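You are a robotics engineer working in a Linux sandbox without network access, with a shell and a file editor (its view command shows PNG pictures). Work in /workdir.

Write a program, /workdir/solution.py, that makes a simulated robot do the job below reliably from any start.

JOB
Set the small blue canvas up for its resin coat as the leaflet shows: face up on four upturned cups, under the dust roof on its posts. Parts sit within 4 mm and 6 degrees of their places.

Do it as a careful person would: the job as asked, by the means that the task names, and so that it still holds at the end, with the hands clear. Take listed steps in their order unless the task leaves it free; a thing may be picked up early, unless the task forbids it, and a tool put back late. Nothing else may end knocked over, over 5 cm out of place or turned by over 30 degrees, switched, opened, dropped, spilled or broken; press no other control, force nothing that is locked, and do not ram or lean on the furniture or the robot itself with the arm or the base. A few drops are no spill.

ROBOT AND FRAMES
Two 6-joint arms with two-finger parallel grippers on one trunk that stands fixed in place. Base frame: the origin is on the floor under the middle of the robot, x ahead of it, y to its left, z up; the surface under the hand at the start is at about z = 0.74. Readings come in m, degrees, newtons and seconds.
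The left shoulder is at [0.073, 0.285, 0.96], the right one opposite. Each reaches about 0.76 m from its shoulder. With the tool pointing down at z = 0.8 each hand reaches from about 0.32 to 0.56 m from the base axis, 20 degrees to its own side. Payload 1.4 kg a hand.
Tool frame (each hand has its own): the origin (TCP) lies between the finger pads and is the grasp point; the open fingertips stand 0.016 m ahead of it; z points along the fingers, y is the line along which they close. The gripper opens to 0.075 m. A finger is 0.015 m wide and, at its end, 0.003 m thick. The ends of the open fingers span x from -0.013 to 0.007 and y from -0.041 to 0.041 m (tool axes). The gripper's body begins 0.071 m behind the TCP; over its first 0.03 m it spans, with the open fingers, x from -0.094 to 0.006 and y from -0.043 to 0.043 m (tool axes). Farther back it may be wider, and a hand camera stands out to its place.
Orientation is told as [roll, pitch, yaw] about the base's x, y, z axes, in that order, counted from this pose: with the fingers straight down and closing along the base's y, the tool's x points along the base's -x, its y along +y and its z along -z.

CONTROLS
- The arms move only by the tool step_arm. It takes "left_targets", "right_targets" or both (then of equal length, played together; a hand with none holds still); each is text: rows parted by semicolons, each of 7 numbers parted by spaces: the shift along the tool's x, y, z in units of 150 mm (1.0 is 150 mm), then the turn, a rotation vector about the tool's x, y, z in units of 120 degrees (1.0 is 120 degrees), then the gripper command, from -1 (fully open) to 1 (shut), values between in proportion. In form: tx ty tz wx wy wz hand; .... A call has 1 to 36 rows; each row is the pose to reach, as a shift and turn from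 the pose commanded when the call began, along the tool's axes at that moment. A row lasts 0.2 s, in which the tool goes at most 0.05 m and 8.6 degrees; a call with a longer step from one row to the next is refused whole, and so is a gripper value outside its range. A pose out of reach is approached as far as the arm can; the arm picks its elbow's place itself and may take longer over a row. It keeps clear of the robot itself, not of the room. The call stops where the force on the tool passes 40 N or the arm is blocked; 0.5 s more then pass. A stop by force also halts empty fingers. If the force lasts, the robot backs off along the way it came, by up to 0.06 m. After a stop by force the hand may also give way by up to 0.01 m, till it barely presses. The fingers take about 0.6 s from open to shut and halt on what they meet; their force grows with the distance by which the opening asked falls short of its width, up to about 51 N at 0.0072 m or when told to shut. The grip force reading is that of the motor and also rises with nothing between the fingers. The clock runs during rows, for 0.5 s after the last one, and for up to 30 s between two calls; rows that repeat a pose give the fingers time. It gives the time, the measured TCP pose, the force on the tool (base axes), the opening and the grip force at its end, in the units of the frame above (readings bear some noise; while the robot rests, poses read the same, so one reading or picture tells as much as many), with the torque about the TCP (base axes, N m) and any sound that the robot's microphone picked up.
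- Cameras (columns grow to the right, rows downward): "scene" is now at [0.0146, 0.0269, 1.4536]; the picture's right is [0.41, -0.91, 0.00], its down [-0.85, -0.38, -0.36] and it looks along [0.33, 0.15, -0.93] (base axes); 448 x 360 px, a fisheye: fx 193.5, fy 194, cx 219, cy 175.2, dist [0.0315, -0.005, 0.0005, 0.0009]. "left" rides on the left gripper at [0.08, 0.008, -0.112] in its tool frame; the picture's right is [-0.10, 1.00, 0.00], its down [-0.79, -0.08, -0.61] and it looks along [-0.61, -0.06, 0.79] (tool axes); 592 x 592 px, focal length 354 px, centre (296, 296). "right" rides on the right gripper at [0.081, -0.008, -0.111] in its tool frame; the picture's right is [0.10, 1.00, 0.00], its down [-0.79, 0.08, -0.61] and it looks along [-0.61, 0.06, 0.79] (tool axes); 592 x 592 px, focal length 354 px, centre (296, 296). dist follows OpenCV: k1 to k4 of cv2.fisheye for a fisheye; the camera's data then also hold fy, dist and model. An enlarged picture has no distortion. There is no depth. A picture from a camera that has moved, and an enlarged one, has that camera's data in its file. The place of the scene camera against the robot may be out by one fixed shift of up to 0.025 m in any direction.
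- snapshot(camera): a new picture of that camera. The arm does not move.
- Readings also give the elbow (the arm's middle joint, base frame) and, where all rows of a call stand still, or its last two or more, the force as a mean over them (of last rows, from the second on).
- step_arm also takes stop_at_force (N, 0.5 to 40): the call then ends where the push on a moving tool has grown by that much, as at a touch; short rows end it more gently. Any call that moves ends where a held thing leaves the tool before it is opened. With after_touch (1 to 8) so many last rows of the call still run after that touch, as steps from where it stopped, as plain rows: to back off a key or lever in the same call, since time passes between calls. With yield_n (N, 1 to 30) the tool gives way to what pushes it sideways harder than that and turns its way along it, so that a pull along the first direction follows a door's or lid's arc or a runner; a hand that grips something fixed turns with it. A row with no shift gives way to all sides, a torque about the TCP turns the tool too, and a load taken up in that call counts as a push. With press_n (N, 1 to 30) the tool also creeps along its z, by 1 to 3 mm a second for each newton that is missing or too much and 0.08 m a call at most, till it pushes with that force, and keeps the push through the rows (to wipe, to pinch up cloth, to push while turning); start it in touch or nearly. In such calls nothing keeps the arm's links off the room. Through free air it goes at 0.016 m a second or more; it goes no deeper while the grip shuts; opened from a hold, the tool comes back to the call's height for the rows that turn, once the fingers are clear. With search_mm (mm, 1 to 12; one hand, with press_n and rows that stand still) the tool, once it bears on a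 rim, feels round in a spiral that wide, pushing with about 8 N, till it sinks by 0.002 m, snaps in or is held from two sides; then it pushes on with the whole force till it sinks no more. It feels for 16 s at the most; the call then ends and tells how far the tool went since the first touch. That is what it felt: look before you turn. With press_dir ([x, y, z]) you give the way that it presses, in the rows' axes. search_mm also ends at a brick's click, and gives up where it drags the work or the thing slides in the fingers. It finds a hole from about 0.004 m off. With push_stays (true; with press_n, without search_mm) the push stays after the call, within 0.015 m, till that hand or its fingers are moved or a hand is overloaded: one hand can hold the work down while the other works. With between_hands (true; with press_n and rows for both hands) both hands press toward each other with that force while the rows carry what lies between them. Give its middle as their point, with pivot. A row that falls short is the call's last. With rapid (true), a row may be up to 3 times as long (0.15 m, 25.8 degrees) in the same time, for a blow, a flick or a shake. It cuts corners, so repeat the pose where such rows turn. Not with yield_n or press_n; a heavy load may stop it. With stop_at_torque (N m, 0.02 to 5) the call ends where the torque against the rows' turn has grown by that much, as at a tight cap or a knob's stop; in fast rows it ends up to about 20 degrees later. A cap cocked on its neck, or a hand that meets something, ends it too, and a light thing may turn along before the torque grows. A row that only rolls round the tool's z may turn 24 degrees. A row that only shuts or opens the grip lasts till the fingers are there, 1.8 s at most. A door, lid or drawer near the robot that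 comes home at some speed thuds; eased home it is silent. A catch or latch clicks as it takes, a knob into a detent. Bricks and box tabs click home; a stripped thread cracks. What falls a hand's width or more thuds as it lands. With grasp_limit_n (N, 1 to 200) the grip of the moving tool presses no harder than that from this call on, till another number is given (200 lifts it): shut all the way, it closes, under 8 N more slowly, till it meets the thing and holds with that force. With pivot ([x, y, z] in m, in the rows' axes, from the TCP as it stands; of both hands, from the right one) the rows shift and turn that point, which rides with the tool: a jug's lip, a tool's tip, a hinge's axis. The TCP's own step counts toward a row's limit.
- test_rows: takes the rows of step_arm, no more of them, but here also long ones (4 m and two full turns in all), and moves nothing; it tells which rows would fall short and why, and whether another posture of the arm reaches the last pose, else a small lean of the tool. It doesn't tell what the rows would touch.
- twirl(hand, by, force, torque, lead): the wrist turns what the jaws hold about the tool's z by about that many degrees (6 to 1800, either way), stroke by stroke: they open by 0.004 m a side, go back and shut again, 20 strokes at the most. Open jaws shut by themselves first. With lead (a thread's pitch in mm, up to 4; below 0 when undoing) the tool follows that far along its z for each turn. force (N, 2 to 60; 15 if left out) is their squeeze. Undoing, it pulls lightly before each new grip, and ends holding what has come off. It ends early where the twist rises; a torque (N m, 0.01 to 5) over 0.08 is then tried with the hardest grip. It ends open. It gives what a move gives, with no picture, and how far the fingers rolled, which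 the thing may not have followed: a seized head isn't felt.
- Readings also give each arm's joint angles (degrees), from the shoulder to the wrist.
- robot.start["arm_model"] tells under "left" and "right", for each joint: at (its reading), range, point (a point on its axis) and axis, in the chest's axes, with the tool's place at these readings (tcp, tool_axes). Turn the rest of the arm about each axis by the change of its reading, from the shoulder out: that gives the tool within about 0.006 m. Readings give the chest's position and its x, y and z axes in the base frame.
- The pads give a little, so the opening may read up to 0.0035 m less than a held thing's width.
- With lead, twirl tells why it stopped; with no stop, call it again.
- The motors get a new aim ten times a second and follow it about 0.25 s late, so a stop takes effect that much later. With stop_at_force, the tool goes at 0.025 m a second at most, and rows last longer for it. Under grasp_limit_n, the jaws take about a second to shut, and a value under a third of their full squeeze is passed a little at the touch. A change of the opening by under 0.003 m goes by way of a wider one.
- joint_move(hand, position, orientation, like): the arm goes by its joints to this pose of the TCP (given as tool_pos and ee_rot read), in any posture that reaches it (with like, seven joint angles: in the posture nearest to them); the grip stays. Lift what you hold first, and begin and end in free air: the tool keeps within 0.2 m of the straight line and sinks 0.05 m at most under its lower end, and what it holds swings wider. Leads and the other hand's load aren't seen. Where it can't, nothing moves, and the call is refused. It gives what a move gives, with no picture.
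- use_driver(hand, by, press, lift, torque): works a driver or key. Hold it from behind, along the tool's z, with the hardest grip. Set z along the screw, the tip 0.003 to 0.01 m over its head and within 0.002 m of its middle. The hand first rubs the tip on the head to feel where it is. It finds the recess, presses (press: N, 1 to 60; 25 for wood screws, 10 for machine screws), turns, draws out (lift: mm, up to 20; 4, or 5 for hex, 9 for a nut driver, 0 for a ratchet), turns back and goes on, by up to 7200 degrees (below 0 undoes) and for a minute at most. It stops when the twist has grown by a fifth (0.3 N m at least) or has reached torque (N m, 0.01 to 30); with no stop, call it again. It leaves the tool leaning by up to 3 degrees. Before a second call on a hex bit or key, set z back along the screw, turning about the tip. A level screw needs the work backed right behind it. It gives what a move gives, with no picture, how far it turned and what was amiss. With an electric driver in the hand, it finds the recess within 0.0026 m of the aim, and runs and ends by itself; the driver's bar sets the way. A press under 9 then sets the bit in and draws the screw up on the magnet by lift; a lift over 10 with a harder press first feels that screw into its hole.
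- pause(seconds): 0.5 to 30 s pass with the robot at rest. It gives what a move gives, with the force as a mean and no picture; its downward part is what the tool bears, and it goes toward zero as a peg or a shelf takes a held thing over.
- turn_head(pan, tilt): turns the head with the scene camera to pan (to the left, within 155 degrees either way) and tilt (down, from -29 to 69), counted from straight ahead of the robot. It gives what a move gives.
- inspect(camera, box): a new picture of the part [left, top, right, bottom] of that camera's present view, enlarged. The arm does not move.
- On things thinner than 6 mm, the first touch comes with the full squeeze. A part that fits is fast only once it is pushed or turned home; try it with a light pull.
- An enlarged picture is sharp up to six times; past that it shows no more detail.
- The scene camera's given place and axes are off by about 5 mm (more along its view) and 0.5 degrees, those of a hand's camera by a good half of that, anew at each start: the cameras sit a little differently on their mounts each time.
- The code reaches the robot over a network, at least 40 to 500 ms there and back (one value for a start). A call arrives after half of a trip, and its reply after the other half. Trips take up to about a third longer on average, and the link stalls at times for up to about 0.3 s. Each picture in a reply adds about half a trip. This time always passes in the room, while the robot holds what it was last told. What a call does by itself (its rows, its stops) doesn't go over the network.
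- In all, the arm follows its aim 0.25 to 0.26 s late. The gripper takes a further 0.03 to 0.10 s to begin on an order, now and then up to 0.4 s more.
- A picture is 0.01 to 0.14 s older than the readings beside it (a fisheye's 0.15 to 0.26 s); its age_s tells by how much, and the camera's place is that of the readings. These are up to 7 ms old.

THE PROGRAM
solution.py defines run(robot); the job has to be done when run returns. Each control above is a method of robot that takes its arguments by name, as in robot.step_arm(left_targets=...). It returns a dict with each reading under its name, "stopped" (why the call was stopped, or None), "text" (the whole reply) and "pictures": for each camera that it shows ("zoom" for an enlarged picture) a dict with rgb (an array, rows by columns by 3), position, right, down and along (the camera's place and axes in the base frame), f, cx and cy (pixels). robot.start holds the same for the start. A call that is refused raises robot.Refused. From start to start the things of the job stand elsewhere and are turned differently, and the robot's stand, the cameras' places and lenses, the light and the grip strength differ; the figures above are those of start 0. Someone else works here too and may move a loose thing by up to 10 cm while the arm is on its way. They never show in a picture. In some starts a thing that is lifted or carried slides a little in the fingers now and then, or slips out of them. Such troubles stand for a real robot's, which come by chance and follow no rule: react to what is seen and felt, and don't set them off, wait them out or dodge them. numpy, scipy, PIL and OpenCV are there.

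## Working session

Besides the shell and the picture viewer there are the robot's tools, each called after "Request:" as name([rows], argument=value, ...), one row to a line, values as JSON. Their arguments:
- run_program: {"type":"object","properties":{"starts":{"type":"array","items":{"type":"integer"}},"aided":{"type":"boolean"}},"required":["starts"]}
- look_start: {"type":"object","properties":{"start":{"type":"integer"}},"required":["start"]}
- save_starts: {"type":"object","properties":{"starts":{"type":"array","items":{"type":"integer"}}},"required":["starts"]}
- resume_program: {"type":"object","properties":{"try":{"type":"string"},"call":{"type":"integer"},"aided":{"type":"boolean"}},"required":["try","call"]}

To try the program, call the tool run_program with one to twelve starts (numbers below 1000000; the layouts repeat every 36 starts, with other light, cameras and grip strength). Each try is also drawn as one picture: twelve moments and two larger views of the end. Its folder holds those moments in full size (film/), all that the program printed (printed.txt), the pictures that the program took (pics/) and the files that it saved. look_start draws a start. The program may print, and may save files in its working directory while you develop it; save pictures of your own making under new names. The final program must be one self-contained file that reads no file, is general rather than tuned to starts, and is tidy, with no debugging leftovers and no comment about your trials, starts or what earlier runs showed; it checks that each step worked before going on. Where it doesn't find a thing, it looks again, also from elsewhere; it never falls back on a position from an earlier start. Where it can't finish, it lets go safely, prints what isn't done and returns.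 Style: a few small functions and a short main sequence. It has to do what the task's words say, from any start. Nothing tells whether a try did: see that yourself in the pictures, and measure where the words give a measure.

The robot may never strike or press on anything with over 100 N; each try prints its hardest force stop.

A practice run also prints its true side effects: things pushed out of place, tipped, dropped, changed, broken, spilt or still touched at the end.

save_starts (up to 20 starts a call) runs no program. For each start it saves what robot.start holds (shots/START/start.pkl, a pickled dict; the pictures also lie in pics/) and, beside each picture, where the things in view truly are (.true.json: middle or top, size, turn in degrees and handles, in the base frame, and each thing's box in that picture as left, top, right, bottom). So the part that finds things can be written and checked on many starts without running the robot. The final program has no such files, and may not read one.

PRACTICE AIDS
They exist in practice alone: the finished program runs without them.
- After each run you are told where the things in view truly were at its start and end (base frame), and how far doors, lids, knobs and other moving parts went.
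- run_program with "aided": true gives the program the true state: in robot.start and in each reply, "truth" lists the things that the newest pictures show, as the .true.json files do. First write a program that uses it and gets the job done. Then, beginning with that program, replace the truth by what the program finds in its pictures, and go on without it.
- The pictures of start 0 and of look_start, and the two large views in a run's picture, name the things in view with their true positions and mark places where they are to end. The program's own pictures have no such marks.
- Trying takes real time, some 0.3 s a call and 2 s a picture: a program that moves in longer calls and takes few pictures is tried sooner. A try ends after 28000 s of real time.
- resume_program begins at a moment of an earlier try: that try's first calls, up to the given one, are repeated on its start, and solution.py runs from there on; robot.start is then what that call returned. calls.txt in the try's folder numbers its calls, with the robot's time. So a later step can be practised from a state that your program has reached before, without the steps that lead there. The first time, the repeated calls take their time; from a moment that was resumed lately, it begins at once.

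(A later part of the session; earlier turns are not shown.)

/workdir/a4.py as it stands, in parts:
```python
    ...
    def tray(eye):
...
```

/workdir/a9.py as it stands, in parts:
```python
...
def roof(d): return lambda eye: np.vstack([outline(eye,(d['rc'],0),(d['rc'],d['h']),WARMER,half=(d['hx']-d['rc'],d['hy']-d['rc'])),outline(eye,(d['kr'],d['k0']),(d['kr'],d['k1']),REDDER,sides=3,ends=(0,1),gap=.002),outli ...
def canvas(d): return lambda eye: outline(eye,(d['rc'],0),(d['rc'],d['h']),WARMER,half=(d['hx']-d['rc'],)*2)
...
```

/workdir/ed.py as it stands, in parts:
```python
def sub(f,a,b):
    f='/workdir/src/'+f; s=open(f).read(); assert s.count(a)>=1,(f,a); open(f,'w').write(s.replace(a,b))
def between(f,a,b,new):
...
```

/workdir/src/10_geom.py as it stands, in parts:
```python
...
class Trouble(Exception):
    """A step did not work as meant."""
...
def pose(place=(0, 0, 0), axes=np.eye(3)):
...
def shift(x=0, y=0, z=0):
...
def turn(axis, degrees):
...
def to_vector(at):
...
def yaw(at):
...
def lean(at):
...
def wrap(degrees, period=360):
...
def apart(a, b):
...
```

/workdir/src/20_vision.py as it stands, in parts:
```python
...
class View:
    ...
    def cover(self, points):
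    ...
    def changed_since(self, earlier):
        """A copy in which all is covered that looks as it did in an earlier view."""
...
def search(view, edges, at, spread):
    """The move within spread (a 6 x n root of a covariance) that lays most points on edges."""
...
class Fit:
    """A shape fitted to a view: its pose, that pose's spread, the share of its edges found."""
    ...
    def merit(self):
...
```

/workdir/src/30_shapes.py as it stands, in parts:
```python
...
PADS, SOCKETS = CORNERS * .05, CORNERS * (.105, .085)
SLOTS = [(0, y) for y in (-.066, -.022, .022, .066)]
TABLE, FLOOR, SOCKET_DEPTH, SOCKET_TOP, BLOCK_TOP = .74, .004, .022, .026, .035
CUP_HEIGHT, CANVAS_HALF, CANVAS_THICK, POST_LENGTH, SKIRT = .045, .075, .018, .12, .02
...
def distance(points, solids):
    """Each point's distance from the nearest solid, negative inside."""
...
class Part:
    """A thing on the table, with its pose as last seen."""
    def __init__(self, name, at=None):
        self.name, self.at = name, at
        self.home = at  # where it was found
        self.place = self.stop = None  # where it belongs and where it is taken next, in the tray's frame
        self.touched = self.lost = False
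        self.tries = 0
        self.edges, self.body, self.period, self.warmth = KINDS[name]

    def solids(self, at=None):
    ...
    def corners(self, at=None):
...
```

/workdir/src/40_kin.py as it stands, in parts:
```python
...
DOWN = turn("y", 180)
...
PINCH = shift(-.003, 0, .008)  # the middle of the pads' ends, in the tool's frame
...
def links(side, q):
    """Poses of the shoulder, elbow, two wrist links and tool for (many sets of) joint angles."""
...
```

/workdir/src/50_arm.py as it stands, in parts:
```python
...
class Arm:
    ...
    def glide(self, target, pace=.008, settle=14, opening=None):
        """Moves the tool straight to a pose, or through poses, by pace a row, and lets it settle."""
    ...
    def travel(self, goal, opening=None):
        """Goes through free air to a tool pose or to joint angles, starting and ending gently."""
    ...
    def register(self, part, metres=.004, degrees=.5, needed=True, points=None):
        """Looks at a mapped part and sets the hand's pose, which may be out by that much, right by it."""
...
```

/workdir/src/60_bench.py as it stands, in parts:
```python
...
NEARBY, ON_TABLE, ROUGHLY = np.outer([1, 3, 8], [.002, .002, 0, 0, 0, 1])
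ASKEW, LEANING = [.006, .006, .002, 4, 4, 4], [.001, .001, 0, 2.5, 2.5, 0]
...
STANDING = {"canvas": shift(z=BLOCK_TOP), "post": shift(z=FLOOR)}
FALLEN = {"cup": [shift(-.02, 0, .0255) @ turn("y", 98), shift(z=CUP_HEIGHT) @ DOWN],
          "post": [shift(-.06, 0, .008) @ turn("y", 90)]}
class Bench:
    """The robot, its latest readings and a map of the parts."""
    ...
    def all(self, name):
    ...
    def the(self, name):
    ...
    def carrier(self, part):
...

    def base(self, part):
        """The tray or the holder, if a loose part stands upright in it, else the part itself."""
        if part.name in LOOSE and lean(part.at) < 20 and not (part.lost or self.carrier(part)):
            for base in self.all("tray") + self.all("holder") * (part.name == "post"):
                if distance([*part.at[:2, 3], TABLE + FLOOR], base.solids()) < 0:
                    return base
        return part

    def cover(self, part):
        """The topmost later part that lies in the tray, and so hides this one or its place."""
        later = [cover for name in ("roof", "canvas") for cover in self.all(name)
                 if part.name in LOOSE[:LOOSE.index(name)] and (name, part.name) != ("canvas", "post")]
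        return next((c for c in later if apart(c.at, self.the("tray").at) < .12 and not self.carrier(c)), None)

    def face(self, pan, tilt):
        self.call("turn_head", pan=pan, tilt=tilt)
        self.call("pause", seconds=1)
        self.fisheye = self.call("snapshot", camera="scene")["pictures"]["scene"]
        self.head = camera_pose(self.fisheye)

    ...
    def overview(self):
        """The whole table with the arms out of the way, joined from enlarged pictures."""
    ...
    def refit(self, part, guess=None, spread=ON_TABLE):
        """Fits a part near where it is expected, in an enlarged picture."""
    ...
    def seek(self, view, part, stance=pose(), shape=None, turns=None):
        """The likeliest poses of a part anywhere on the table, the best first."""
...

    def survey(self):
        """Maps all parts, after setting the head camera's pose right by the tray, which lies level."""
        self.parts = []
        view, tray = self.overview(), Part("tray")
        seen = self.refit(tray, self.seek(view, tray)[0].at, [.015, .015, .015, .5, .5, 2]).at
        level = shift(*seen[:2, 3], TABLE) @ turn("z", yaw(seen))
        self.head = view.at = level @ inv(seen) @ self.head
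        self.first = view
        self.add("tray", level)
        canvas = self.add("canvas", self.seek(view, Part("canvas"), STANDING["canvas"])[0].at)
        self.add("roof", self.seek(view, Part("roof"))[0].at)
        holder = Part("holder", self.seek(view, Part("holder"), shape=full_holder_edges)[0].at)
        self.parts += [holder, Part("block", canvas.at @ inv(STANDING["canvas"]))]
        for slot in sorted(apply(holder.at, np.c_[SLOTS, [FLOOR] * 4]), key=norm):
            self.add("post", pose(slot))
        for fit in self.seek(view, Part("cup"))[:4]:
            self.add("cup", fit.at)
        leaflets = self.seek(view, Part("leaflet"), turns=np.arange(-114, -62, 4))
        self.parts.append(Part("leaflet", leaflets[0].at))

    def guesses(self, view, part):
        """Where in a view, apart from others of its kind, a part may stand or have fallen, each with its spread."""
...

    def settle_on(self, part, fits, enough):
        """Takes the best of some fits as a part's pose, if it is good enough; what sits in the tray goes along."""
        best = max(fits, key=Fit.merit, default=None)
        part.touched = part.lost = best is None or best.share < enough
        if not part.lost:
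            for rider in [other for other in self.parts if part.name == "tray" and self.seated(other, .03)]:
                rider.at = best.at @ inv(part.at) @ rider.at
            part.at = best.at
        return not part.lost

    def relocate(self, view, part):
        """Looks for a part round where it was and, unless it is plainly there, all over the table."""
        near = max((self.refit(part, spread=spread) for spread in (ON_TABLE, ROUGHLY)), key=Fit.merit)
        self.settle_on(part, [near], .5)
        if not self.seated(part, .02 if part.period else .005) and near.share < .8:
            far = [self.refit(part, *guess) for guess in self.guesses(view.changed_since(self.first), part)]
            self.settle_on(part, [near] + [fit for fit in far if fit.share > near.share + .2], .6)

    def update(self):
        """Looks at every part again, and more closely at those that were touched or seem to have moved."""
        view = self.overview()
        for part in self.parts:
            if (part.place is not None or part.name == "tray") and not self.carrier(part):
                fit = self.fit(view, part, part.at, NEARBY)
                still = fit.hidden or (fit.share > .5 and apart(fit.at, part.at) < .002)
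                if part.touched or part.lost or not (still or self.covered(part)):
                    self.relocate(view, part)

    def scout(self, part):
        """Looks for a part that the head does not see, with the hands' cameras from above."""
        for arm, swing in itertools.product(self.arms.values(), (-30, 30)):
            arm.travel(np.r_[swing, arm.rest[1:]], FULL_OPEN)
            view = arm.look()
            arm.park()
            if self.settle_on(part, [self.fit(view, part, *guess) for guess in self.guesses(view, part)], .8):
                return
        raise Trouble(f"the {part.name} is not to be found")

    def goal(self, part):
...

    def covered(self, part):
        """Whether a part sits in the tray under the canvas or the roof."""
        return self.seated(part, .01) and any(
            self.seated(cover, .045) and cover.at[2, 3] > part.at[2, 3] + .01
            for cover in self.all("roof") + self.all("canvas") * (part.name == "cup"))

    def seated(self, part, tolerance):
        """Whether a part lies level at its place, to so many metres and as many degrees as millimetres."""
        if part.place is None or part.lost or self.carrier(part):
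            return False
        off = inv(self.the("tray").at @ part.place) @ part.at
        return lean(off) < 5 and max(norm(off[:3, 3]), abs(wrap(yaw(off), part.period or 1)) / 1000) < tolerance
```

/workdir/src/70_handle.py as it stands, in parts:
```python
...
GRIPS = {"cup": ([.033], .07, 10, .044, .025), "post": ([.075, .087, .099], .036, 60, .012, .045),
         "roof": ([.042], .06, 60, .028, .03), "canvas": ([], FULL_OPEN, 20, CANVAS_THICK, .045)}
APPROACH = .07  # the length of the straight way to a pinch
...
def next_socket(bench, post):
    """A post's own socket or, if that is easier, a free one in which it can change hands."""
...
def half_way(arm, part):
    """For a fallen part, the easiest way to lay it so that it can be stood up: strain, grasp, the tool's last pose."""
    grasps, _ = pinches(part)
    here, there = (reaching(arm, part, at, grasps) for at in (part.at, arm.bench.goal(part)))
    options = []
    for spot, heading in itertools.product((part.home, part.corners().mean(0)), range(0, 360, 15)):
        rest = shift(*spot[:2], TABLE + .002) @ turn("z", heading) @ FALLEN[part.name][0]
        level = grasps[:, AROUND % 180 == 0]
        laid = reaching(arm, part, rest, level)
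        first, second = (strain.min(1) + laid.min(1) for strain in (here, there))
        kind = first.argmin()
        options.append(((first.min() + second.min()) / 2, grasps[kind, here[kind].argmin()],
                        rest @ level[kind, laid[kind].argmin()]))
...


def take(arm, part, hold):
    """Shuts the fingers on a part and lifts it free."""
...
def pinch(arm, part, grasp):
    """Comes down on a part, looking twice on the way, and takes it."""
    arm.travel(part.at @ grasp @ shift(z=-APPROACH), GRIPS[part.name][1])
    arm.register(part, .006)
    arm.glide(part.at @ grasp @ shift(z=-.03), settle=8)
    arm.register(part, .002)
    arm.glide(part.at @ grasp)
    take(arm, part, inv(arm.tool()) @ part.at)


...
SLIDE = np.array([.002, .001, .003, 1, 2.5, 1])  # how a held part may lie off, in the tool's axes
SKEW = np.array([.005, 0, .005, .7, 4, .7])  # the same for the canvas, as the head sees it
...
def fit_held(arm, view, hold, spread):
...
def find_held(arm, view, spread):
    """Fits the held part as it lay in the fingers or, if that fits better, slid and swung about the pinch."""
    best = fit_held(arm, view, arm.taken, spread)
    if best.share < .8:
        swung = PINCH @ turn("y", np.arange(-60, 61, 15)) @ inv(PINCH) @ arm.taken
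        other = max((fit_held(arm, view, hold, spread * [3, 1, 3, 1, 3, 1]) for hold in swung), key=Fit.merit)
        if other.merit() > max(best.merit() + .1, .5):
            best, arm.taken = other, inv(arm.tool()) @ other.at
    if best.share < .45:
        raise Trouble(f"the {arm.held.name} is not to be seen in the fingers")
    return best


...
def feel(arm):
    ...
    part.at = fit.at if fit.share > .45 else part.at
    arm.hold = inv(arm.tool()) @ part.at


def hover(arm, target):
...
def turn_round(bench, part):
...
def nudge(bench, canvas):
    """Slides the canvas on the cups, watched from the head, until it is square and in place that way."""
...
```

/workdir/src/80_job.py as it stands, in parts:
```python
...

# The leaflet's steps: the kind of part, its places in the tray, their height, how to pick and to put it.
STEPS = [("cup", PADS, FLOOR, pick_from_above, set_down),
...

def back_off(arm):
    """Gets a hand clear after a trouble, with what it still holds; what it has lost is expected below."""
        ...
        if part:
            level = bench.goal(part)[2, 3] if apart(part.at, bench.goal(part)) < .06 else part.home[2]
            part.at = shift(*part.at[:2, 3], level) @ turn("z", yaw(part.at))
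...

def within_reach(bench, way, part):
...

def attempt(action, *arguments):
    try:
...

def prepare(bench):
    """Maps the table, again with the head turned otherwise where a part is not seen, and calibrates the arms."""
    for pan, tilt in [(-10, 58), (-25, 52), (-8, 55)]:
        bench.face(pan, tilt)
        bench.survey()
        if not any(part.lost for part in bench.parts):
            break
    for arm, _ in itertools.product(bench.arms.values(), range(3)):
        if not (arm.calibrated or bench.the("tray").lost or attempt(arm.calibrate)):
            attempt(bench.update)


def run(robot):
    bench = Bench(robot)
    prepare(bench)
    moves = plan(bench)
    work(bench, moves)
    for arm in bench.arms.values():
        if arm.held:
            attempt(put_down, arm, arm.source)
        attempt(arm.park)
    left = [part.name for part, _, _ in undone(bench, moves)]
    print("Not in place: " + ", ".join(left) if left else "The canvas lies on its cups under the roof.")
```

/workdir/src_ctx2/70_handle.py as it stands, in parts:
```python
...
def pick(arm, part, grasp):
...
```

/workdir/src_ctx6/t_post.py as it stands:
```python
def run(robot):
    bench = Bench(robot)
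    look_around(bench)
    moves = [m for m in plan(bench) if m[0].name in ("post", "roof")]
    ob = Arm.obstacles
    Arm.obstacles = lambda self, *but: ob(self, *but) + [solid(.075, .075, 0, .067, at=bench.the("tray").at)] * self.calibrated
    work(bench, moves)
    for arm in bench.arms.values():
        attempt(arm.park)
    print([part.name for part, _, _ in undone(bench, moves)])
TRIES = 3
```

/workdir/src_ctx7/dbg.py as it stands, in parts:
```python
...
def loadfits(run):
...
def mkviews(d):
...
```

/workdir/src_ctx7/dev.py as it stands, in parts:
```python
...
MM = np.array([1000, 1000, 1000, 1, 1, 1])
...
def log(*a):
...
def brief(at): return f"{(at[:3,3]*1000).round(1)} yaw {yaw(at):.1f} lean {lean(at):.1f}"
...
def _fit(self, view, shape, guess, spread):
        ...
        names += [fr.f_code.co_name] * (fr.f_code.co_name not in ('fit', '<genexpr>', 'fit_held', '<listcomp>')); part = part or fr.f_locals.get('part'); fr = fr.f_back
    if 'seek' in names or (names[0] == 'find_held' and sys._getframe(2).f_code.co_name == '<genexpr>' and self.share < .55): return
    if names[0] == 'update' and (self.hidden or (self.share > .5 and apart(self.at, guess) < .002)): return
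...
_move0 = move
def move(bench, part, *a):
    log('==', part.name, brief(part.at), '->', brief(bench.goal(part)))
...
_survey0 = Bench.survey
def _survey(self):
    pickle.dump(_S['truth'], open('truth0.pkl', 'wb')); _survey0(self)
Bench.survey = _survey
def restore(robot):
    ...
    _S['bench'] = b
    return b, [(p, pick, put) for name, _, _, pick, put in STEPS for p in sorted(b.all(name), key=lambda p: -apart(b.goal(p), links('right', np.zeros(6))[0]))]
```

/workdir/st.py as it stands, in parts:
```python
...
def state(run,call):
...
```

```bash
cd /workdir && cat > e2.py <<'EOF'
import sys; sys.path.insert(0,'/workdir')
from ed import *
between(B,'    def base(self','    def face(self','''    def base(self, part):
        """The tray or the holder, if the part has been stood in it, else the part itself."""
        if part.name in ("cup", "canvas", "post", "roof") and lean(part.at) < 20 and not self.carrier(part):
            for base in self.all("tray") + self.all("holder") * (part.name == "post"):
                if distance([*part.at[:2, 3], TABLE + FLOOR], base.solids()) < 0:
                    return base
        return part

    def slots(self):
        return [self.the("holder").at @ shift(*slot, FLOOR) for slot in SLOTS]

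''')
sub(B,'''FALLEN = {''','''COVERS = {"cup": ["roof", "canvas"], "canvas": ["roof"], "post": ["roof"]}
FALLEN = {''')
between(B,'        holder = Part("holder", self.seek','        for fit in self.seek(view, Part("cup"))','''        holder = Part("holder", self.seek(view, Part("holder"), shape=full_holder_edges)[0].at)
        self.parts += [holder, Part("block", canvas.at @ inv(STANDING["canvas"]))]
        self.parts += [Part("post", slot) for slot in sorted(self.slots(), key=lambda slot: apart(slot, pose()))]
        self.settle_on(holder, [self.refit(holder)], .5)
''')
between(B,'    def settle_on(self','    def scout(self','''    def settle_on(self, part, fits, enough):
        """Takes the best of some fits as a part's pose, if it is good enough; what stands in it goes along."""
        best = max(fits, key=Fit.merit, default=None)
        part.touched = part.lost = best is None or best.share < enough
        if not part.lost:
            turned = yaw(inv(part.at) @ best.at)
            at = best.at @ turn("z", wrap(turned, part.period or 360) - turned)
            for rider in [other for other in self.parts if other is not part and self.base(other) is part]:
                rider.at = at @ inv(part.at) @ rider.at
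                rider.touched |= part.name == "holder"
            part.at = at
        return not part.lost

    def relocate(self, view, part):
        """Looks for a part round where it was and, unless it is plainly there, all over the table."""
        if part.name == "post" and self.base(part).name == "holder":  # it can lean in its loose hole
            slot = min(self.slots(), key=lambda slot: apart(slot, part.at))
            if self.settle_on(part, [self.refit(part, slot, LEANING)], .6):
                return
        near = max((self.refit(part, spread=spread) for spread in (ON_TABLE, ROUGHLY)), key=Fit.merit)
        self.settle_on(part, [near], .5)
        if not self.seated(part, .02 if part.period else .005) and near.share < .8:
            far = [self.refit(part, *guess) for guess in self.guesses(view.changed_since(self.first), part)]
            self.settle_on(part, [near] + [fit for fit in far if fit.share > near.share + .2], .6)

    def update(self):
        """Looks at every part again, and more closely at those that were touched or seem to have moved."""
        view = self.overview()
        for part in self.parts:
            if part.name not in ("block", "leaflet") and not self.carrier(part):
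                fit = self.fit(view, part, part.at, NEARBY)
                still = fit.hidden or (fit.share > .5 and apart(fit.at, part.at) < .002)
                if part.touched or part.lost or not (still or (self.seated(part, .01) and self.cover(part))):
                    self.relocate(view, part)

''')
between(B,'    def covered(self','    def seated(self','''    def cover(self, part):
        """The topmost part in the tray that lies over this one's place."""
        covers = [self.the(name) for name in COVERS.get(part.name, []) if not self.carrier(self.the(name))]
        return next((cover for cover in covers if apart(cover.at, self.the("tray").at) < .12), None)

''')
sub(S,'''        self.touched = self.lost = False
''','''        self.touched = self.lost = self.done = False
''')
sub(H,'''    arm.travel(part.at @ grasp @ shift(z=-APPROACH), GRIPS[part.name][1])
    arm.register(part, .006)
    arm.glide(part.at @ grasp @ shift(z=-.03), settle=8)
    arm.register(part, .002)
''','''    mark = arm.bench.base(part) if part.name == "post" else part
    arm.travel(part.at @ grasp @ shift(z=-APPROACH), GRIPS[part.name][1])
    arm.register(mark, .006)
    arm.glide(part.at @ grasp @ shift(z=-.03), settle=8)
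    arm.register(mark, .002)
''')
sub(H,'"roof": ([.042], .06, 60, .028, .03)','"roof": ([.042], .06, 60, .028, .05)')
sub(H,'(part.home, part.corners().mean(0))','(part.home[:3, 3], part.corners().mean(0))')
between(H,'    best = fit_held(arm, view, arm.taken, spread)','    if best.share < .45:','''    best = fit_held(arm, view, arm.taken, spread)
    if best.share < .85:
        swings, slides = np.array(list(itertools.product(range(-60, 61, 15), (0, -.008, -.016)))).T
        holds = PINCH @ turn("y", swings) @ inv(PINCH) @ arm.taken @ [shift(z=slide) for slide in slides]
        fits = [fit_held(arm, view, hold, spread * [2, 1, 2, 1, 3, 1]) for hold in holds]
        other = fits[np.argmax([fit.merit() for fit in fits] - abs(swings) / 1000)]
        if other.merit() > max(best.merit() + .1, .4):
            best, arm.taken = other, inv(arm.tool()) @ other.at
''')
between(J,"# The leaflet's steps",'def back_off','''# The leaflet's steps. Kind of part: its places in the tray, their height, how to pick and to put it.
STEPS = {"cup": (PADS, FLOOR, pick_from_above, set_down),
         "canvas": ([(0, 0)], FLOOR + CUP_HEIGHT, pick_by_edge, lay),
         "post": (SOCKETS, FLOOR, pick_from_above, plant),
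         "roof": ([(0, 0)], FLOOR + POST_LENGTH - SKIRT, pick_from_above, set_down)}
TOLERANCE = {"cup": .0032, "canvas": .0025, "post": .005, "roof": .003}
TRIES = 10


def plan(bench):
    """Gives each part its place, the farthest first, and lists the parts in their order."""
    def remoteness(at):
        return apart(at, links("right", np.zeros(6))[0])
    order = []
    for name, (spots, height, _, _) in STEPS.items():
        parts = sorted(bench.all(name), key=lambda part: remoteness(part.at), reverse=name == "cup")
        places = sorted((shift(*spot, height) for spot in spots), key=lambda at: -remoteness(bench.the("tray").at @ at))
        for part, place in zip(parts, places):
            part.place = part.stop = place
        order += parts
    return order


''')
sub(J,'part.home[2]','part.home[2, 3]')
between(J,'def move(','def attempt(','''def move(bench, part, aside):
    """One try at bringing a part to its place or nearer to it or, if it is to go aside, back to where it was."""
    tray, (_, _, pick, put) = bench.the("tray"), STEPS[part.name]
    part.tries += 1
    for needed in (tray, bench.base(part), part):
        if needed.lost:
            bench.scout(needed)
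        needed.touched = True
    if aside or not bench.carrier(part):
        part.stop = inv(tray.at) @ part.home if aside else part.place
    fallen = part.name in FALLEN and lean(part.at) > 45 and not bench.carrier(part)
    if fallen and part.name == "post" and not within_reach(bench, top_pinch, part):
        part.at = part.at @ shift(z=POST_LENGTH) @ DOWN
    if fallen and not within_reach(bench, top_pinch, part):
        turn_round(bench, part)
    elif part.name == "canvas" and not aside and bench.seated(part, .045) and within_reach(bench, edge_push, part):
        nudge(bench, part)
    elif aside or not bench.seated(part, TOLERANCE[part.name]):
        if not bench.carrier(part):
            part.stop = next_socket(bench, part) if part.name == "post" else part.stop
            pick(bench, part)
        put(bench.carrier(part), part)
        part.at = bench.goal(part)


def undone(bench, order):
    """The parts that are not in place; one that was, or that has had many tries, may lie a little farther off."""
    for part in order:
        part.done = bench.seated(part, TOLERANCE[part.name] + .0009 * (part.done or part.tries > TRIES / 2))
    return [part for part in order if not part.done]


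def work(bench, order):
    """Moves the part in hand, else the first that is due or what covers it, and then looks at all again."""
    while due := undone(bench, order):
        part = next(filter(bench.carrier, order), bench.cover(due[0]) or due[0])
        if part.tries == TRIES:
            return
        if not attempt(move, bench, part, part.name in COVERS.get(due[0].name, [])):
            for arm in bench.arms.values():
                attempt(back_off, arm)
        if not bench.carrier(part) or part.tries % 2 == 0:
            attempt(bench.update)


''')
between(J,'    moves = plan(bench)',None,'''    order = plan(bench)
    work(bench, order)
    for arm in bench.arms.values():
        if arm.held:
            attempt(put_down, arm, arm.source)
        attempt(arm.park)
    left = [part.name for part in undone(bench, order)]
    print("Not in place: " + ", ".join(left) if left else "The canvas lies on its cups under the roof.")
''')
sub('dev.py','''    return b, [(p, pick, put) for name, _, _, pick, put in STEPS for p in''','''    return b, [p for name in STEPS for p in''')
sub('dev.py','''(names[0] == 'find_held' and sys._getframe(2).f_code.co_name == '<genexpr>' and self.share < .55)''','''(names[0] == 'find_held' and 'holds' in sys._getframe(2 + (sys._getframe(2).f_code.co_name == '<listcomp>')).f_locals)''')
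open('/workdir/src/dev.py','a').write('''
_held0 = find_held
def find_held(arm, *a):
    before = arm.taken; f = _held0(arm, *a)
    if arm.taken is not before: log(f"   SLID sh {f.share:.2f} n {f.count}", brief(f.at), to_vector(inv(before) @ arm.taken) * MM)
    return f
''')
EOF
python3 e2.py; cat src/t_post.py; grep -n "plan(\|moves" c1.py b8.py mkresume.py; python3 --version
cat > h5.py <<'EOF'
from st import *
import re
for run,ns in [('038_start45',(165,221,230,239)),('038_start42',None),('038_start43',(100,104))]:
    F=loadfits(run); L=open(f'runs/{run}/log.txt').read()
    if ns is None: ns=[n for n,d in F.items() if d['by'][0]=='find_held' and d['name']=='cup' and d['share']<.8][:3]
    for n in ns:
        call=int(re.search(r'\[(\d+) \d+s\]\s+fit%d '%n,L)[1]); d=F[n]; v=mkviews(d)[0]
        b=state(run,call-1); arm=[a for a in b.arms.values() if a.held][0]
        tool=v.at@inv(arm.mount) if d['name']!='canvas' else arm.held.at@inv(arm.hold); arm.tool=lambda:tool
        t=time.time(); before=arm.taken; f=find_held(arm,v,SKEW if d['name']=='canvas' else SLIDE)
        T=min([x for x in d['truth'] if x['name'].endswith(d['name'])],key=lambda x:norm(x['centre']-f.at[:3,3]))
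        print(run,n,'%.2f -> %.2f %d'%(d['share'],f.share,f.count),f.at[:3,3]*1000,'lean %.1f'%lean(f.at),to_vector(inv(before)@arm.taken)*MM,T['centre'],T['tilt'],'%.1fs'%(time.time()-t))
EOF
python3 h5.py
```

```text
def run(robot):
    bench = Bench(robot)
    prepare(bench)
    moves = [m for m in plan(bench) if m[0].name in ("post", "roof")]
    ob = Arm.obstacles
    Arm.obstacles = lambda self, *but: ob(self, *but) + [solid(.075, .075, 0, .067, at=bench.the("tray").at)] * self.calibrated
    work(bench, moves)
    for arm in bench.arms.values():
        attempt(arm.park)
    print([part.name for part, _, _ in undone(bench, moves)])
TRIES = 3
c1.py:7:    for part,pick,put in plan(b):
Python 3.13.15
038_start45 165 0.64 -> 0.93 100 [315.08 156.82 766.65] lean 3.8 [ -4.23   0.53 -20.33  -0.17   3.12  -0.  ] [0.324, 0.158, 0.826] 3 1.5s
038_start45 221 0.70 -> 0.91 93 [493.65 -38.01 780.68] lean 2.2 [ -3.15   0.27 -11.55  -0.01   2.22   0.  ] [0.502, -0.039, 0.841] 1 1.5s
038_start45 230 0.66 -> 0.93 95 [500.47 -35.25 761.2 ] lean 3.1 [ -1.21   0.27 -11.5    0.02   0.53   0.  ] [0.504, -0.04, 0.821] 3 1.5s
038_start45 239 0.68 -> 0.84 84 [488.49 -48.45 791.43] lean 13.4 [-23.38  -1.48  -1.47  -1.12  19.07  -0.27] [0.505, -0.037, 0.848] 15 1.5s
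038_start42 28 0.26 -> 0.85 44 [556.82  12.4  773.63] lean 0.2 [ 4.23 -4.89  5.28 -0.64 -0.46 -0.1 ] [0.56, 0.033, 0.796] 1 0.9s
038_start42 29 0.58 -> 0.85 44 [556.82  12.4  773.63] lean 0.2 [ 4.23 -4.89  5.28 -0.64 -0.46 -0.1 ] [0.56, 0.033, 0.796] 1 0.8s
038_start43 100 0.51 -> 0.73 107 [440.53  98.09 836.56] lean 25.2 [-1.32 12.68 -9.53  0.59  1.49 15.22] [0.433, 0.106, 0.844] 29 2.0s
038_start43 104 0.56 -> 0.57 105 [444.44  94.25 851.97] lean 27.4 [ 0. -0.  0.  0. -0. -0.] [0.446, 0.103, 0.846] 31 2.0s
```

```bash
cd /workdir && cat > e3.py <<'EOF'
import sys; sys.path.insert(0,'/workdir')
from ed import *
sub(H,'''    take(arm, part, inv(arm.tool()) @ part.at)
''','''    hold = inv(arm.tool()) @ part.at
    take(arm, part, shift(y=-(hold @ grasp @ PINCH)[1, 3]) @ hold)  # the fingers centre it
''')
between(J,'def prepare(',None,'''def prepare(bench):
    """Maps the table, again with the head turned otherwise where a part is not seen, and calibrates the arms."""
    for pan, tilt in [(-10, 58), (-25, 52), (-8, 55)]:
        mapped = attempt(bench.survey, pan, tilt)
        if mapped and not any(part.lost for part in bench.parts):
            break
    if not mapped or bench.the("tray").lost:
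        raise Trouble("the tray and the parts are not to be found")
    for arm, _ in itertools.product(bench.arms.values(), range(3)):
        if not (arm.calibrated or attempt(arm.calibrate)):
            attempt(bench.update)


def clear_hands(bench):
    for arm in bench.arms.values():
        if arm.held:
            attempt(put_down, arm, arm.source)
        attempt(arm.park)


def run(robot):
    bench, left = Bench(robot), list(STEPS)
    if attempt(prepare, bench):
        order = plan(bench)
        work(bench, order)
        left = [part.name for part in undone(bench, order)]
    clear_hands(bench)
    print("Not in place: " + ", ".join(left) if left else "The canvas lies on its cups under the roof.")
''')
sub(B,'''    def survey(self):
        """Maps all parts, after setting the head camera's pose right by the tray, which lies level."""
        self.parts = []
''','''    def survey(self, pan, tilt):
        """Maps all parts, after setting the head camera's pose right by the tray, which lies level."""
        self.face(pan, tilt)
        self.parts = []
''')
sub('dev.py','''def _survey(self):
    pickle.dump(_S['truth'], open('truth0.pkl', 'wb')); _survey0(self)''','''def _survey(self, *a):
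    _survey0(self, *a); pickle.dump(_S['truth'], open('truth0.pkl', 'wb'))''')
sub('t_post.py','m[0].name','m.name'); sub('t_post.py','part, _, _ in','part in')
EOF
python3 e3.py; cat build.sh; ./build.sh src/dev.py && python3 -c "import solution"
```

```text
#!/bin/bash
# build.sh [extra files appended]
cd /workdir; cat src/[1-9]*.py "$@" > solution.py; python3 -m py_compile solution.py
```

Request:
run_program(starts=[42,47,44,39,41,46,49,50], aided=true)

```text
start 42: the program ran to its end; ended at 756 s after 410 calls; force stops 0; side effects: none; picture: runs/039_start42/film.png
truly, at the start (base frame, m): drip tray middle [0.507, -0.016, 0.753], turned 90.0 degrees; riser cup middle [0.343, -0.385, 0.762], turned 150.0 degrees; riser cup middle [0.356, -0.273, 0.762], turned -87.0 degrees; riser cup middle [0.688, -0.302, 0.762], turned 52.0 degrees; riser cup middle [0.335, -0.151, 0.762], turned -80.0 degrees; small blue canvas middle [0.556, -0.245, 0.784], turned -90.0 degrees; roof post middle [0.47, -0.367, 0.804], turned -95.0 degrees; roof post middle [0.514, -0.372, 0.804], turned -95.0 degrees; roof post middle [0.558, -0.376, 0.804], turned -95.0 degrees; roof post middle [0.601, -0.38, 0.804], turned -95.0 degrees; dust roof middle [0.478, 0.296, 0.766], turned -82.0 degrees; yellow t-shirt middle [0.493, -0.631, 0.766], its own corners (two of the hem, then the upper outer ends) [[0.511, -0.639, 0.741], [0.477, -0.581, 0.741], [0.455, -0.544, 0.745], [0.559, -0.704, 0.741]], the middle of its top edge [0.492, -0.516, 0.741], 24% lying open; post holder middle [0.536, -0.374, 0.753], turned -95.0 degrees; coating leaflet middle [0.737, 0.085, 0.873], turned -91.0 degrees; canvas block middle [0.556, -0.245, 0.757], turned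 -90.0 degrees
truly, at the end (base frame, m): drip tray middle [0.507, -0.015, 0.753], turned 90.0 degrees; riser cup middle [0.458, 0.035, 0.766], turned -150.0 degrees; riser cup middle [0.458, -0.066, 0.766], turned -63.0 degrees; small blue canvas middle [0.508, -0.015, 0.798], turned -88.0 degrees; roof post middle [0.592, 0.09, 0.804], turned -54.0 degrees; roof post middle [0.592, -0.12, 0.804], turned -72.0 degrees; roof post middle [0.422, 0.09, 0.804], turned -18.0 degrees; roof post middle [0.422, -0.121, 0.804], turned -61.0 degrees; dust roof middle [0.509, -0.014, 0.87], turned -90.0 degrees; yellow t-shirt middle [0.493, -0.631, 0.766], its own corners (two of the hem, then the upper outer ends) [[0.511, -0.639, 0.741], [0.477, -0.581, 0.741], [0.455, -0.544, 0.745], [0.559, -0.704, 0.741]], the middle of its top edge [0.492, -0.516, 0.741], 24% lying open; brown carton back bottom flap middle [0.372, 0.815, 0.751], turned to 0.0 degrees (shut 90.0, open 0.0)
truly, parts that move: brown carton back bottom flap turns from 90 (shut) to 0 (open) degrees: 0 at the start, 0 to 0 on the way, 0 at the end; brown carton right bottom flap turns from 90 (shut) to 0 (open) degrees: -0 at the start, -0 to -0 on the way, -0 at the end
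Trouble: a post does not enter its socket
The canvas lies on its cups under the roof.

start 47: the program ran to its end; ended at 1304 s after 557 calls; force stops 0; side effects: none; picture: runs/039_start47/film.png
truly, at the start (base frame, m): drip tray middle [0.468, -0.035, 0.753], turned 78.0 degrees; riser cup middle [0.337, -0.247, 0.762], turned 161.0 degrees; riser cup middle [0.428, -0.246, 0.762], turned -94.0 degrees; riser cup middle [0.388, -0.363, 0.762], turned 26.0 degrees; small blue canvas middle [0.556, -0.245, 0.784], turned -90.0 degrees; roof post middle [0.481, -0.376, 0.804], turned -85.0 degrees; roof post middle [0.525, -0.372, 0.804], turned -85.0 degrees; roof post middle [0.569, -0.368, 0.804], turned -85.0 degrees; roof post middle [0.613, -0.365, 0.804], turned -85.0 degrees; dust roof middle [0.445, 0.263, 0.766], turned -103.0 degrees; yellow t-shirt middle [0.493, -0.631, 0.766], its own corners (two of the hem, then the upper outer ends) [[0.511, -0.639, 0.741], [0.477, -0.581, 0.741], [0.455, -0.544, 0.745], [0.559, -0.704, 0.741]], the middle of its top edge [0.492, -0.516, 0.741], 24% lying open; post holder middle [0.547, -0.37, 0.753], turned -85.0 degrees
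truly, at the end (base frame, m): drip tray middle [0.465, -0.037, 0.753], turned 78.0 degrees; riser cup middle [0.406, -0.075, 0.766], turned 179.0 degrees; riser cup middle [0.428, 0.023, 0.766], turned -65.0 degrees; riser cup middle [0.526, 0.002, 0.766], turned -138.0 degrees; small blue canvas middle [0.466, -0.036, 0.798], turned -102.0 degrees; roof post middle [0.571, 0.048, 0.804], turned -53.0 degrees; roof post middle [0.405, 0.085, 0.804], turned -25.0 degrees; roof post middle [0.522, -0.137, 0.757], turned 83.0 degrees; roof post middle [0.609, -0.363, 0.804], turned -85.0 degrees; dust roof middle [0.445, 0.263, 0.766], turned -103.0 degrees; yellow t-shirt middle [0.494, -0.631, 0.765], its own corners (two of the hem, then the upper outer ends) [[0.511, -0.639, 0.741], [0.477, -0.581, 0.741], [0.455, -0.544, 0.745], [0.559, -0.704, 0.741]], the middle of its top edge [0.493, -0.516, 0.741], 24% lying open; brown carton back bottom flap middle [0.372, 0.815, 0.751], turned to 0.0 degrees (shut 90.0, open 0.0)
truly, parts that move: brown carton right bottom flap turns from 90 (shut) to 0 (open) degrees: -0 at the start, -0 to -0 on the way, -0 at the end; brown carton back bottom flap turns from 90 (shut) to 0 (open) degrees: 0 at the start, 0 to 0 on the way, 0 at the end
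Trouble: a post does not enter its socket
Trouble: the post is not where it was
Trouble: the post is not where it was
Trouble: the post is not where it was
Trouble: the post is not to be found
Trouble: the post is not where it was
Trouble: the post is not where it was
Trouble: the post is not where it was
Trouble: the post is not where it was
Not in place: post, post, roof

start 44: the program ran to its end; ended at 872 s after 433 calls; force stops 0; side effects: none; picture: runs/039_start44/film.png
truly, at the start (base frame, m): drip tray middle [0.473, -0.119, 0.753], turned 88.0 degrees; riser cup middle [0.715, -0.324, 0.762], turned 6.0 degrees; riser cup middle [0.359, -0.294, 0.762], turned 95.0 degrees; riser cup middle [0.331, -0.403, 0.762], turned -4.0 degrees; riser cup middle [0.405, -0.405, 0.762], turned 99.0 degrees; small blue canvas middle [0.544, -0.353, 0.784], turned -86.0 degrees; roof post middle [0.556, -0.485, 0.804], turned -94.0 degrees; roof post middle [0.6, -0.488, 0.804], turned -94.0 degrees; roof post middle [0.643, -0.492, 0.804], turned -94.0 degrees; dust roof middle [0.449, 0.187, 0.766], turned -170.0 degrees; canvas block middle [0.544, -0.353, 0.757], turned -86.0 degrees; post holder middle [0.578, -0.487, 0.753], turned -94.0 degrees
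truly, at the end (base frame, m): drip tray middle [0.474, -0.12, 0.753], turned 87.0 degrees; riser cup middle [0.526, -0.071, 0.766], turned 72.0 degrees; riser cup middle [0.425, -0.068, 0.766], turned 123.0 degrees; riser cup middle [0.422, -0.168, 0.766], turned 33.0 degrees; riser cup middle [0.52, -0.171, 0.766], turned 126.0 degrees; small blue canvas middle [0.474, -0.121, 0.798], turned -3.0 degrees; roof post middle [0.563, -0.019, 0.804], turned -64.0 degrees; roof post middle [0.554, -0.228, 0.804], turned -88.0 degrees; roof post middle [0.394, -0.011, 0.804], turned -27.0 degrees; roof post middle [0.384, -0.221, 0.804], turned -56.0 degrees; dust roof middle [0.464, 0.186, 0.766], turned -170.0 degrees; brown carton back bottom flap middle [0.372, 0.715, 0.751], turned to 0.0 degrees (shut 90.0, open 0.0)
truly, parts that move: brown carton back bottom flap turns from 90 (shut) to 0 (open) degrees: 0 at the start, 0 to 0 on the way, 0 at the end; brown carton right bottom flap turns from 90 (shut) to 0 (open) degrees: -0 at the start, -0 to -0 on the way, -0 at the end; brown carton right wall turns from 90 (shut) to 0 (open) degrees: 2 at the start, 2 to 2 on the way, 2 at the end
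Trouble: a post does not enter its socket
Trouble: the left arm stopped: out of reach
Trouble: the left arm stopped: out of reach
Trouble: the left arm stopped: out of reach
Trouble: the left arm stopped: out of reach
Trouble: the left arm stopped: out of reach
Trouble: the left arm stopped: out of reach
Trouble: the left arm stopped: out of reach
Trouble: the left arm stopped: out of reach
Trouble: the left arm stopped: out of reach
Trouble: the left arm stopped: out of reach
Not in place: roof

start 39: the program ran to its end; ended at 894 s after 503 calls; force stops 0; side effects: none; picture: runs/039_start39/film.png
truly, at the start (base frame, m): drip tray middle [0.504, -0.033, 0.753], turned -82.0 degrees; riser cup middle [0.323, -0.139, 0.762], turned -155.0 degrees; riser cup middle [0.34, -0.244, 0.762], turned -108.0 degrees; riser cup middle [0.404, -0.378, 0.762], turned 8.0 degrees; riser cup middle [0.419, -0.217, 0.762], turned 5.0 degrees; small blue canvas middle [0.571, -0.257, 0.784], turned -88.0 degrees; roof post middle [0.488, -0.374, 0.804], turned -90.0 degrees; roof post middle [0.532, -0.374, 0.804], turned -90.0 degrees; roof post middle [0.576, -0.374, 0.804], turned -90.0 degrees; roof post middle [0.62, -0.375, 0.804], turned -90.0 degrees; dust roof middle [0.472, 0.279, 0.766], turned -172.0 degrees; yellow t-shirt middle [0.493, -0.631, 0.766], its own corners (two of the hem, then the upper outer ends) [[0.511, -0.639, 0.741], [0.477, -0.581, 0.741], [0.455, -0.544, 0.745], [0.559, -0.704, 0.741]], the middle of its top edge [0.492, -0.516, 0.741], 24% lying open; canvas block middle [0.571, -0.257, 0.757], turned -88.0 degrees
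truly, at the end (base frame, m): drip tray middle [0.502, -0.033, 0.753], turned -82.0 degrees; riser cup middle [0.447, 0.01, 0.766], turned -148.0 degrees; riser cup middle [0.46, -0.089, 0.766], turned -94.0 degrees; small blue canvas middle [0.506, -0.032, 0.798], turned -82.0 degrees; roof post middle [0.572, 0.082, 0.804], turned -47.0 degrees; roof post middle [0.601, -0.126, 0.804], turned -63.0 degrees; roof post middle [0.404, 0.059, 0.804], turned -45.0 degrees; roof post middle [0.433, -0.149, 0.804], turned -57.0 degrees; dust roof middle [0.503, -0.032, 0.87], turned 98.0 degrees; yellow t-shirt middle [0.493, -0.631, 0.766], its own corners (two of the hem, then the upper outer ends) [[0.511, -0.639, 0.741], [0.477, -0.581, 0.741], [0.455, -0.544, 0.745], [0.559, -0.704, 0.741]], the middle of its top edge [0.492, -0.516, 0.741], 24% lying open; brown carton back bottom flap middle [0.372, 0.815, 0.751], turned to 0.0 degrees (shut 90.0, open 0.0)
truly, parts that move: brown carton back bottom flap turns from 90 (shut) to 0 (open) degrees: 0 at the start, 0 to 0 on the way, 0 at the end; brown carton right bottom flap turns from 90 (shut) to 0 (open) degrees: -0 at the start, -0 to -0 on the way, -0 at the end
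Trouble: the cup is not where it was
Trouble: the right arm stopped: out of reach
Trouble: the right arm stopped: out of reach
Trouble: the right arm stopped: out of reach
Trouble: the left arm cannot reach there
The canvas lies on its cups under the roof.

start 41: the program ran to its end; ended at 804 s after 452 calls; force stops 0; side effects: none; picture: runs/039_start41/film.png
truly, at the start (base frame, m): drip tray middle [0.485, -0.047, 0.753], turned -96.0 degrees; riser cup middle [0.329, -0.258, 0.762], turned -167.0 degrees; riser cup middle [0.314, -0.384, 0.762], turned 129.0 degrees; riser cup middle [0.417, -0.367, 0.762], turned -6.0 degrees; riser cup middle [0.411, -0.274, 0.762], turned 176.0 degrees; small blue canvas middle [0.558, -0.31, 0.784], turned -92.0 degrees; roof post middle [0.483, -0.445, 0.804], turned -87.0 degrees; roof post middle [0.527, -0.442, 0.804], turned -87.0 degrees; roof post middle [0.571, -0.44, 0.804], turned -87.0 degrees; roof post middle [0.615, -0.437, 0.804], turned -87.0 degrees; dust roof middle [0.445, 0.219, 0.766], turned -178.0 degrees; yellow t-shirt middle [0.493, -0.681, 0.766], its own corners (two of the hem, then the upper outer ends) [[0.511, -0.689, 0.741], [0.477, -0.631, 0.741], [0.455, -0.594, 0.745], [0.559, -0.754, 0.741]], the middle of its top edge [0.492, -0.566, 0.741], 24% lying open; post holder middle [0.549, -0.441, 0.753], turned -87.0 degrees
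truly, at the end (base frame, m): drip tray middle [0.485, -0.047, 0.753], turned -96.0 degrees; riser cup middle [0.431, -0.091, 0.766], turned -142.0 degrees; riser cup middle [0.441, 0.008, 0.766], turned -164.0 degrees; riser cup middle [0.541, -0.001, 0.766], turned 37.0 degrees; small blue canvas middle [0.486, -0.046, 0.798], turned -96.0 degrees; roof post middle [0.581, 0.049, 0.804], turned -37.0 degrees; roof post middle [0.559, -0.16, 0.804], turned -54.0 degrees; roof post middle [0.411, 0.067, 0.804], turned -25.0 degrees; roof post middle [0.39, -0.142, 0.804], turned -48.0 degrees; dust roof middle [0.444, 0.218, 0.766], turned -179.0 degrees; brown carton back bottom flap middle [0.372, 0.765, 0.751], turned to 0.0 degrees (shut 90.0, open 0.0)
truly, parts that move: brown carton back bottom flap turns from 90 (shut) to 0 (open) degrees: 0 at the start, 0 to 0 on the way, 0 at the end; brown carton right bottom flap turns from 90 (shut) to 0 (open) degrees: -0 at the start, -0 to -0 on the way, -0 at the end
Trouble: the left arm stopped: out of reach
Trouble: the left arm stopped: out of reach
Trouble: the left arm stopped: out of reach
Trouble: the left arm stopped: out of reach
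Trouble: the left arm stopped: out of reach
Trouble: the left arm stopped: out of reach
Trouble: the left arm stopped: out of reach
Trouble: the left arm stopped: out of reach
Trouble: the left arm stopped: out of reach
Trouble: the left arm stopped: out of reach
Not in place: roof

start 46: the program ran to its end; ended at 745 s after 399 calls; force stops 0; side effects: none; picture: runs/039_start46/film.png
truly, at the start (base frame, m): drip tray middle [0.484, -0.026, 0.753], turned -84.0 degrees; riser cup middle [0.318, -0.146, 0.762], turned 162.0 degrees; riser cup middle [0.366, -0.322, 0.762], turned -110.0 degrees; riser cup middle [0.318, -0.406, 0.762], turned 78.0 degrees; riser cup middle [0.452, -0.263, 0.762], turned -66.0 degrees; small blue canvas middle [0.583, -0.266, 0.784], turned -92.0 degrees; roof post middle [0.46, -0.383, 0.804], turned -90.0 degrees; roof post middle [0.504, -0.383, 0.804], turned -90.0 degrees; roof post middle [0.548, -0.383, 0.804], turned -90.0 degrees; roof post middle [0.592, -0.383, 0.804], turned -90.0 degrees; dust roof middle [0.483, 0.263, 0.766], turned 166.0 degrees; yellow t-shirt middle [0.493, -0.631, 0.766], its own corners (two of the hem, then the upper outer ends) [[0.511, -0.639, 0.741], [0.477, -0.581, 0.741], [0.455, -0.544, 0.745], [0.559, -0.704, 0.741]], the middle of its top edge [0.492, -0.516, 0.741], 24% lying open; post holder middle [0.526, -0.383, 0.753], turned -90.0 degrees
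truly, at the end (base frame, m): drip tray middle [0.483, -0.025, 0.753], turned -84.0 degrees; riser cup middle [0.429, 0.019, 0.766], turned 168.0 degrees; riser cup middle [0.44, -0.08, 0.766], turned 132.0 degrees; small blue canvas middle [0.483, -0.027, 0.798], turned -84.0 degrees; roof post middle [0.557, 0.088, 0.804], turned -42.0 degrees; roof post middle [0.579, -0.121, 0.804], turned -53.0 degrees; roof post middle [0.388, 0.07, 0.804], turned -30.0 degrees; roof post middle [0.41, -0.138, 0.804], turned -51.0 degrees; dust roof middle [0.483, -0.024, 0.87], turned 96.0 degrees; yellow t-shirt middle [0.493, -0.631, 0.766], its own corners (two of the hem, then the upper outer ends) [[0.511, -0.639, 0.741], [0.477, -0.581, 0.741], [0.455, -0.544, 0.745], [0.559, -0.704, 0.741]], the middle of its top edge [0.492, -0.516, 0.741], 24% lying open; brown carton back bottom flap middle [0.372, 0.815, 0.751], turned to 0.0 degrees (shut 90.0, open 0.0)
truly, parts that move: brown carton right bottom flap turns from 90 (shut) to 0 (open) degrees: -0 at the start, -0 to -0 on the way, -0 at the end; brown carton back bottom flap turns from 90 (shut) to 0 (open) degrees: 0 at the start, 0 to 0 on the way, 0 at the end
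The canvas lies on its cups under the roof.

start 49: the program ran to its end; ended at 1025 s after 488 calls; force stops 0; side effects: none; picture: runs/039_start49/film.png
truly, at the start (base frame, m): drip tray middle [0.398, 0.061, 0.753], turned -90.0 degrees; riser cup middle [0.281, -0.121, 0.762], turned -21.0 degrees; riser cup middle [0.355, -0.24, 0.762], turned 0.0 degrees; riser cup middle [0.294, -0.336, 0.762], turned 9.0 degrees; riser cup middle [0.388, -0.158, 0.762], turned 51.0 degrees; small blue canvas middle [0.517, -0.204, 0.784], turned -90.0 degrees; roof post middle [0.416, -0.337, 0.804], turned -93.0 degrees; roof post middle [0.46, -0.339, 0.804], turned -93.0 degrees; roof post middle [0.504, -0.342, 0.804], turned -93.0 degrees; roof post middle [0.548, -0.344, 0.804], turned -93.0 degrees; dust roof middle [0.436, 0.33, 0.766], turned -90.0 degrees; yellow t-shirt middle [0.443, -0.581, 0.766], its own corners (two of the hem, then the upper outer ends) [[0.461, -0.589, 0.741], [0.427, -0.531, 0.741], [0.405, -0.494, 0.745], [0.509, -0.654, 0.741]], the middle of its top edge [0.442, -0.466, 0.741], 24% lying open; canvas block middle [0.517, -0.204, 0.757], turned -90.0 degrees; post holder middle [0.482, -0.341, 0.753], turned -93.0 degrees; coating leaflet middle [0.698, 0.101, 0.873], turned -90.0 degrees
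truly, at the end (base frame, m): drip tray middle [0.398, 0.061, 0.753], turned -90.0 degrees; riser cup middle [0.349, 0.111, 0.766], turned 48.0 degrees; riser cup middle [0.347, 0.01, 0.766], turned 74.0 degrees; small blue canvas middle [0.4, 0.061, 0.798], turned 179.0 degrees; roof post middle [0.484, 0.165, 0.804], turned -12.0 degrees; roof post middle [0.314, 0.166, 0.804], turned -18.0 degrees; roof post middle [0.482, -0.045, 0.804], turned -60.0 degrees; roof post middle [0.312, -0.044, 0.804], turned -43.0 degrees; dust roof middle [0.399, 0.059, 0.87], turned -90.0 degrees; yellow t-shirt middle [0.443, -0.581, 0.766], its own corners (two of the hem, then the upper outer ends) [[0.461, -0.589, 0.741], [0.427, -0.531, 0.741], [0.405, -0.494, 0.745], [0.509, -0.654, 0.741]], the middle of its top edge [0.442, -0.466, 0.741], 24% lying open; red tape gun middle [0.445, 0.589, 0.769], turned 10.0 degrees
truly, parts that move: brown carton right bottom flap turns from 90 (shut) to 0 (open) degrees: -0 at the start, -0 to -0 on the way, -0 at the end; brown carton back bottom flap turns from 90 (shut) to 0 (open) degrees: 0 at the start, 0 to 0 on the way, 0 at the end
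Trouble: a post does not enter its socket
Trouble: a post does not enter its socket
The canvas lies on its cups under the roof.

start 50: the program ran to its end; ended at 856 s after 419 calls; force stops 0; side effects: none; picture: runs/039_start50/film.png
truly, at the start (base frame, m): drip tray middle [0.482, -0.048, 0.753], turned -89.0 degrees; riser cup middle [0.324, -0.199, 0.762], turned -177.0 degrees; riser cup middle [0.404, -0.256, 0.762], turned -112.0 degrees; riser cup middle [0.359, -0.368, 0.762], turned 47.0 degrees; riser cup middle [0.667, -0.337, 0.762], turned 101.0 degrees; small blue canvas middle [0.542, -0.28, 0.784], turned -85.0 degrees; roof post middle [0.6, -0.411, 0.804], turned -93.0 degrees; roof post middle [0.644, -0.414, 0.804], turned -93.0 degrees; dust roof middle [0.475, 0.231, 0.766], turned -94.0 degrees; canvas block middle [0.542, -0.28, 0.757], turned -85.0 degrees; post holder middle [0.578, -0.41, 0.753], turned -93.0 degrees; coating leaflet middle [0.712, 0.031, 0.873], turned -92.0 degrees
truly, at the end (base frame, m): drip tray middle [0.482, -0.048, 0.753], turned -89.0 degrees; riser cup middle [0.434, -0.099, 0.766], turned -169.0 degrees; riser cup middle [0.433, 0.0, 0.766], turned 95.0 degrees; small blue canvas middle [0.483, -0.05, 0.798], turned -89.0 degrees; roof post middle [0.565, 0.058, 0.804], turned -22.0 degrees; roof post middle [0.569, -0.152, 0.804], turned -58.0 degrees; roof post middle [0.396, 0.055, 0.804], turned -23.0 degrees; roof post middle [0.399, -0.155, 0.804], turned -56.0 degrees; dust roof middle [0.483, -0.047, 0.87], turned -89.0 degrees; brown carton back bottom flap middle [0.372, 0.765, 0.751], turned to 0.0 degrees (shut 90.0, open 0.0)
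truly, parts that move: brown carton back bottom flap turns from 90 (shut) to 0 (open) degrees: 0 at the start, 0 to 0 on the way, 0 at the end; brown carton right bottom flap turns from 90 (shut) to 0 (open) degrees: -0 at the start, -0 to -0 on the way, -0 at the end
Trouble: a post does not enter its socket
The canvas lies on its cups under the roof.
```

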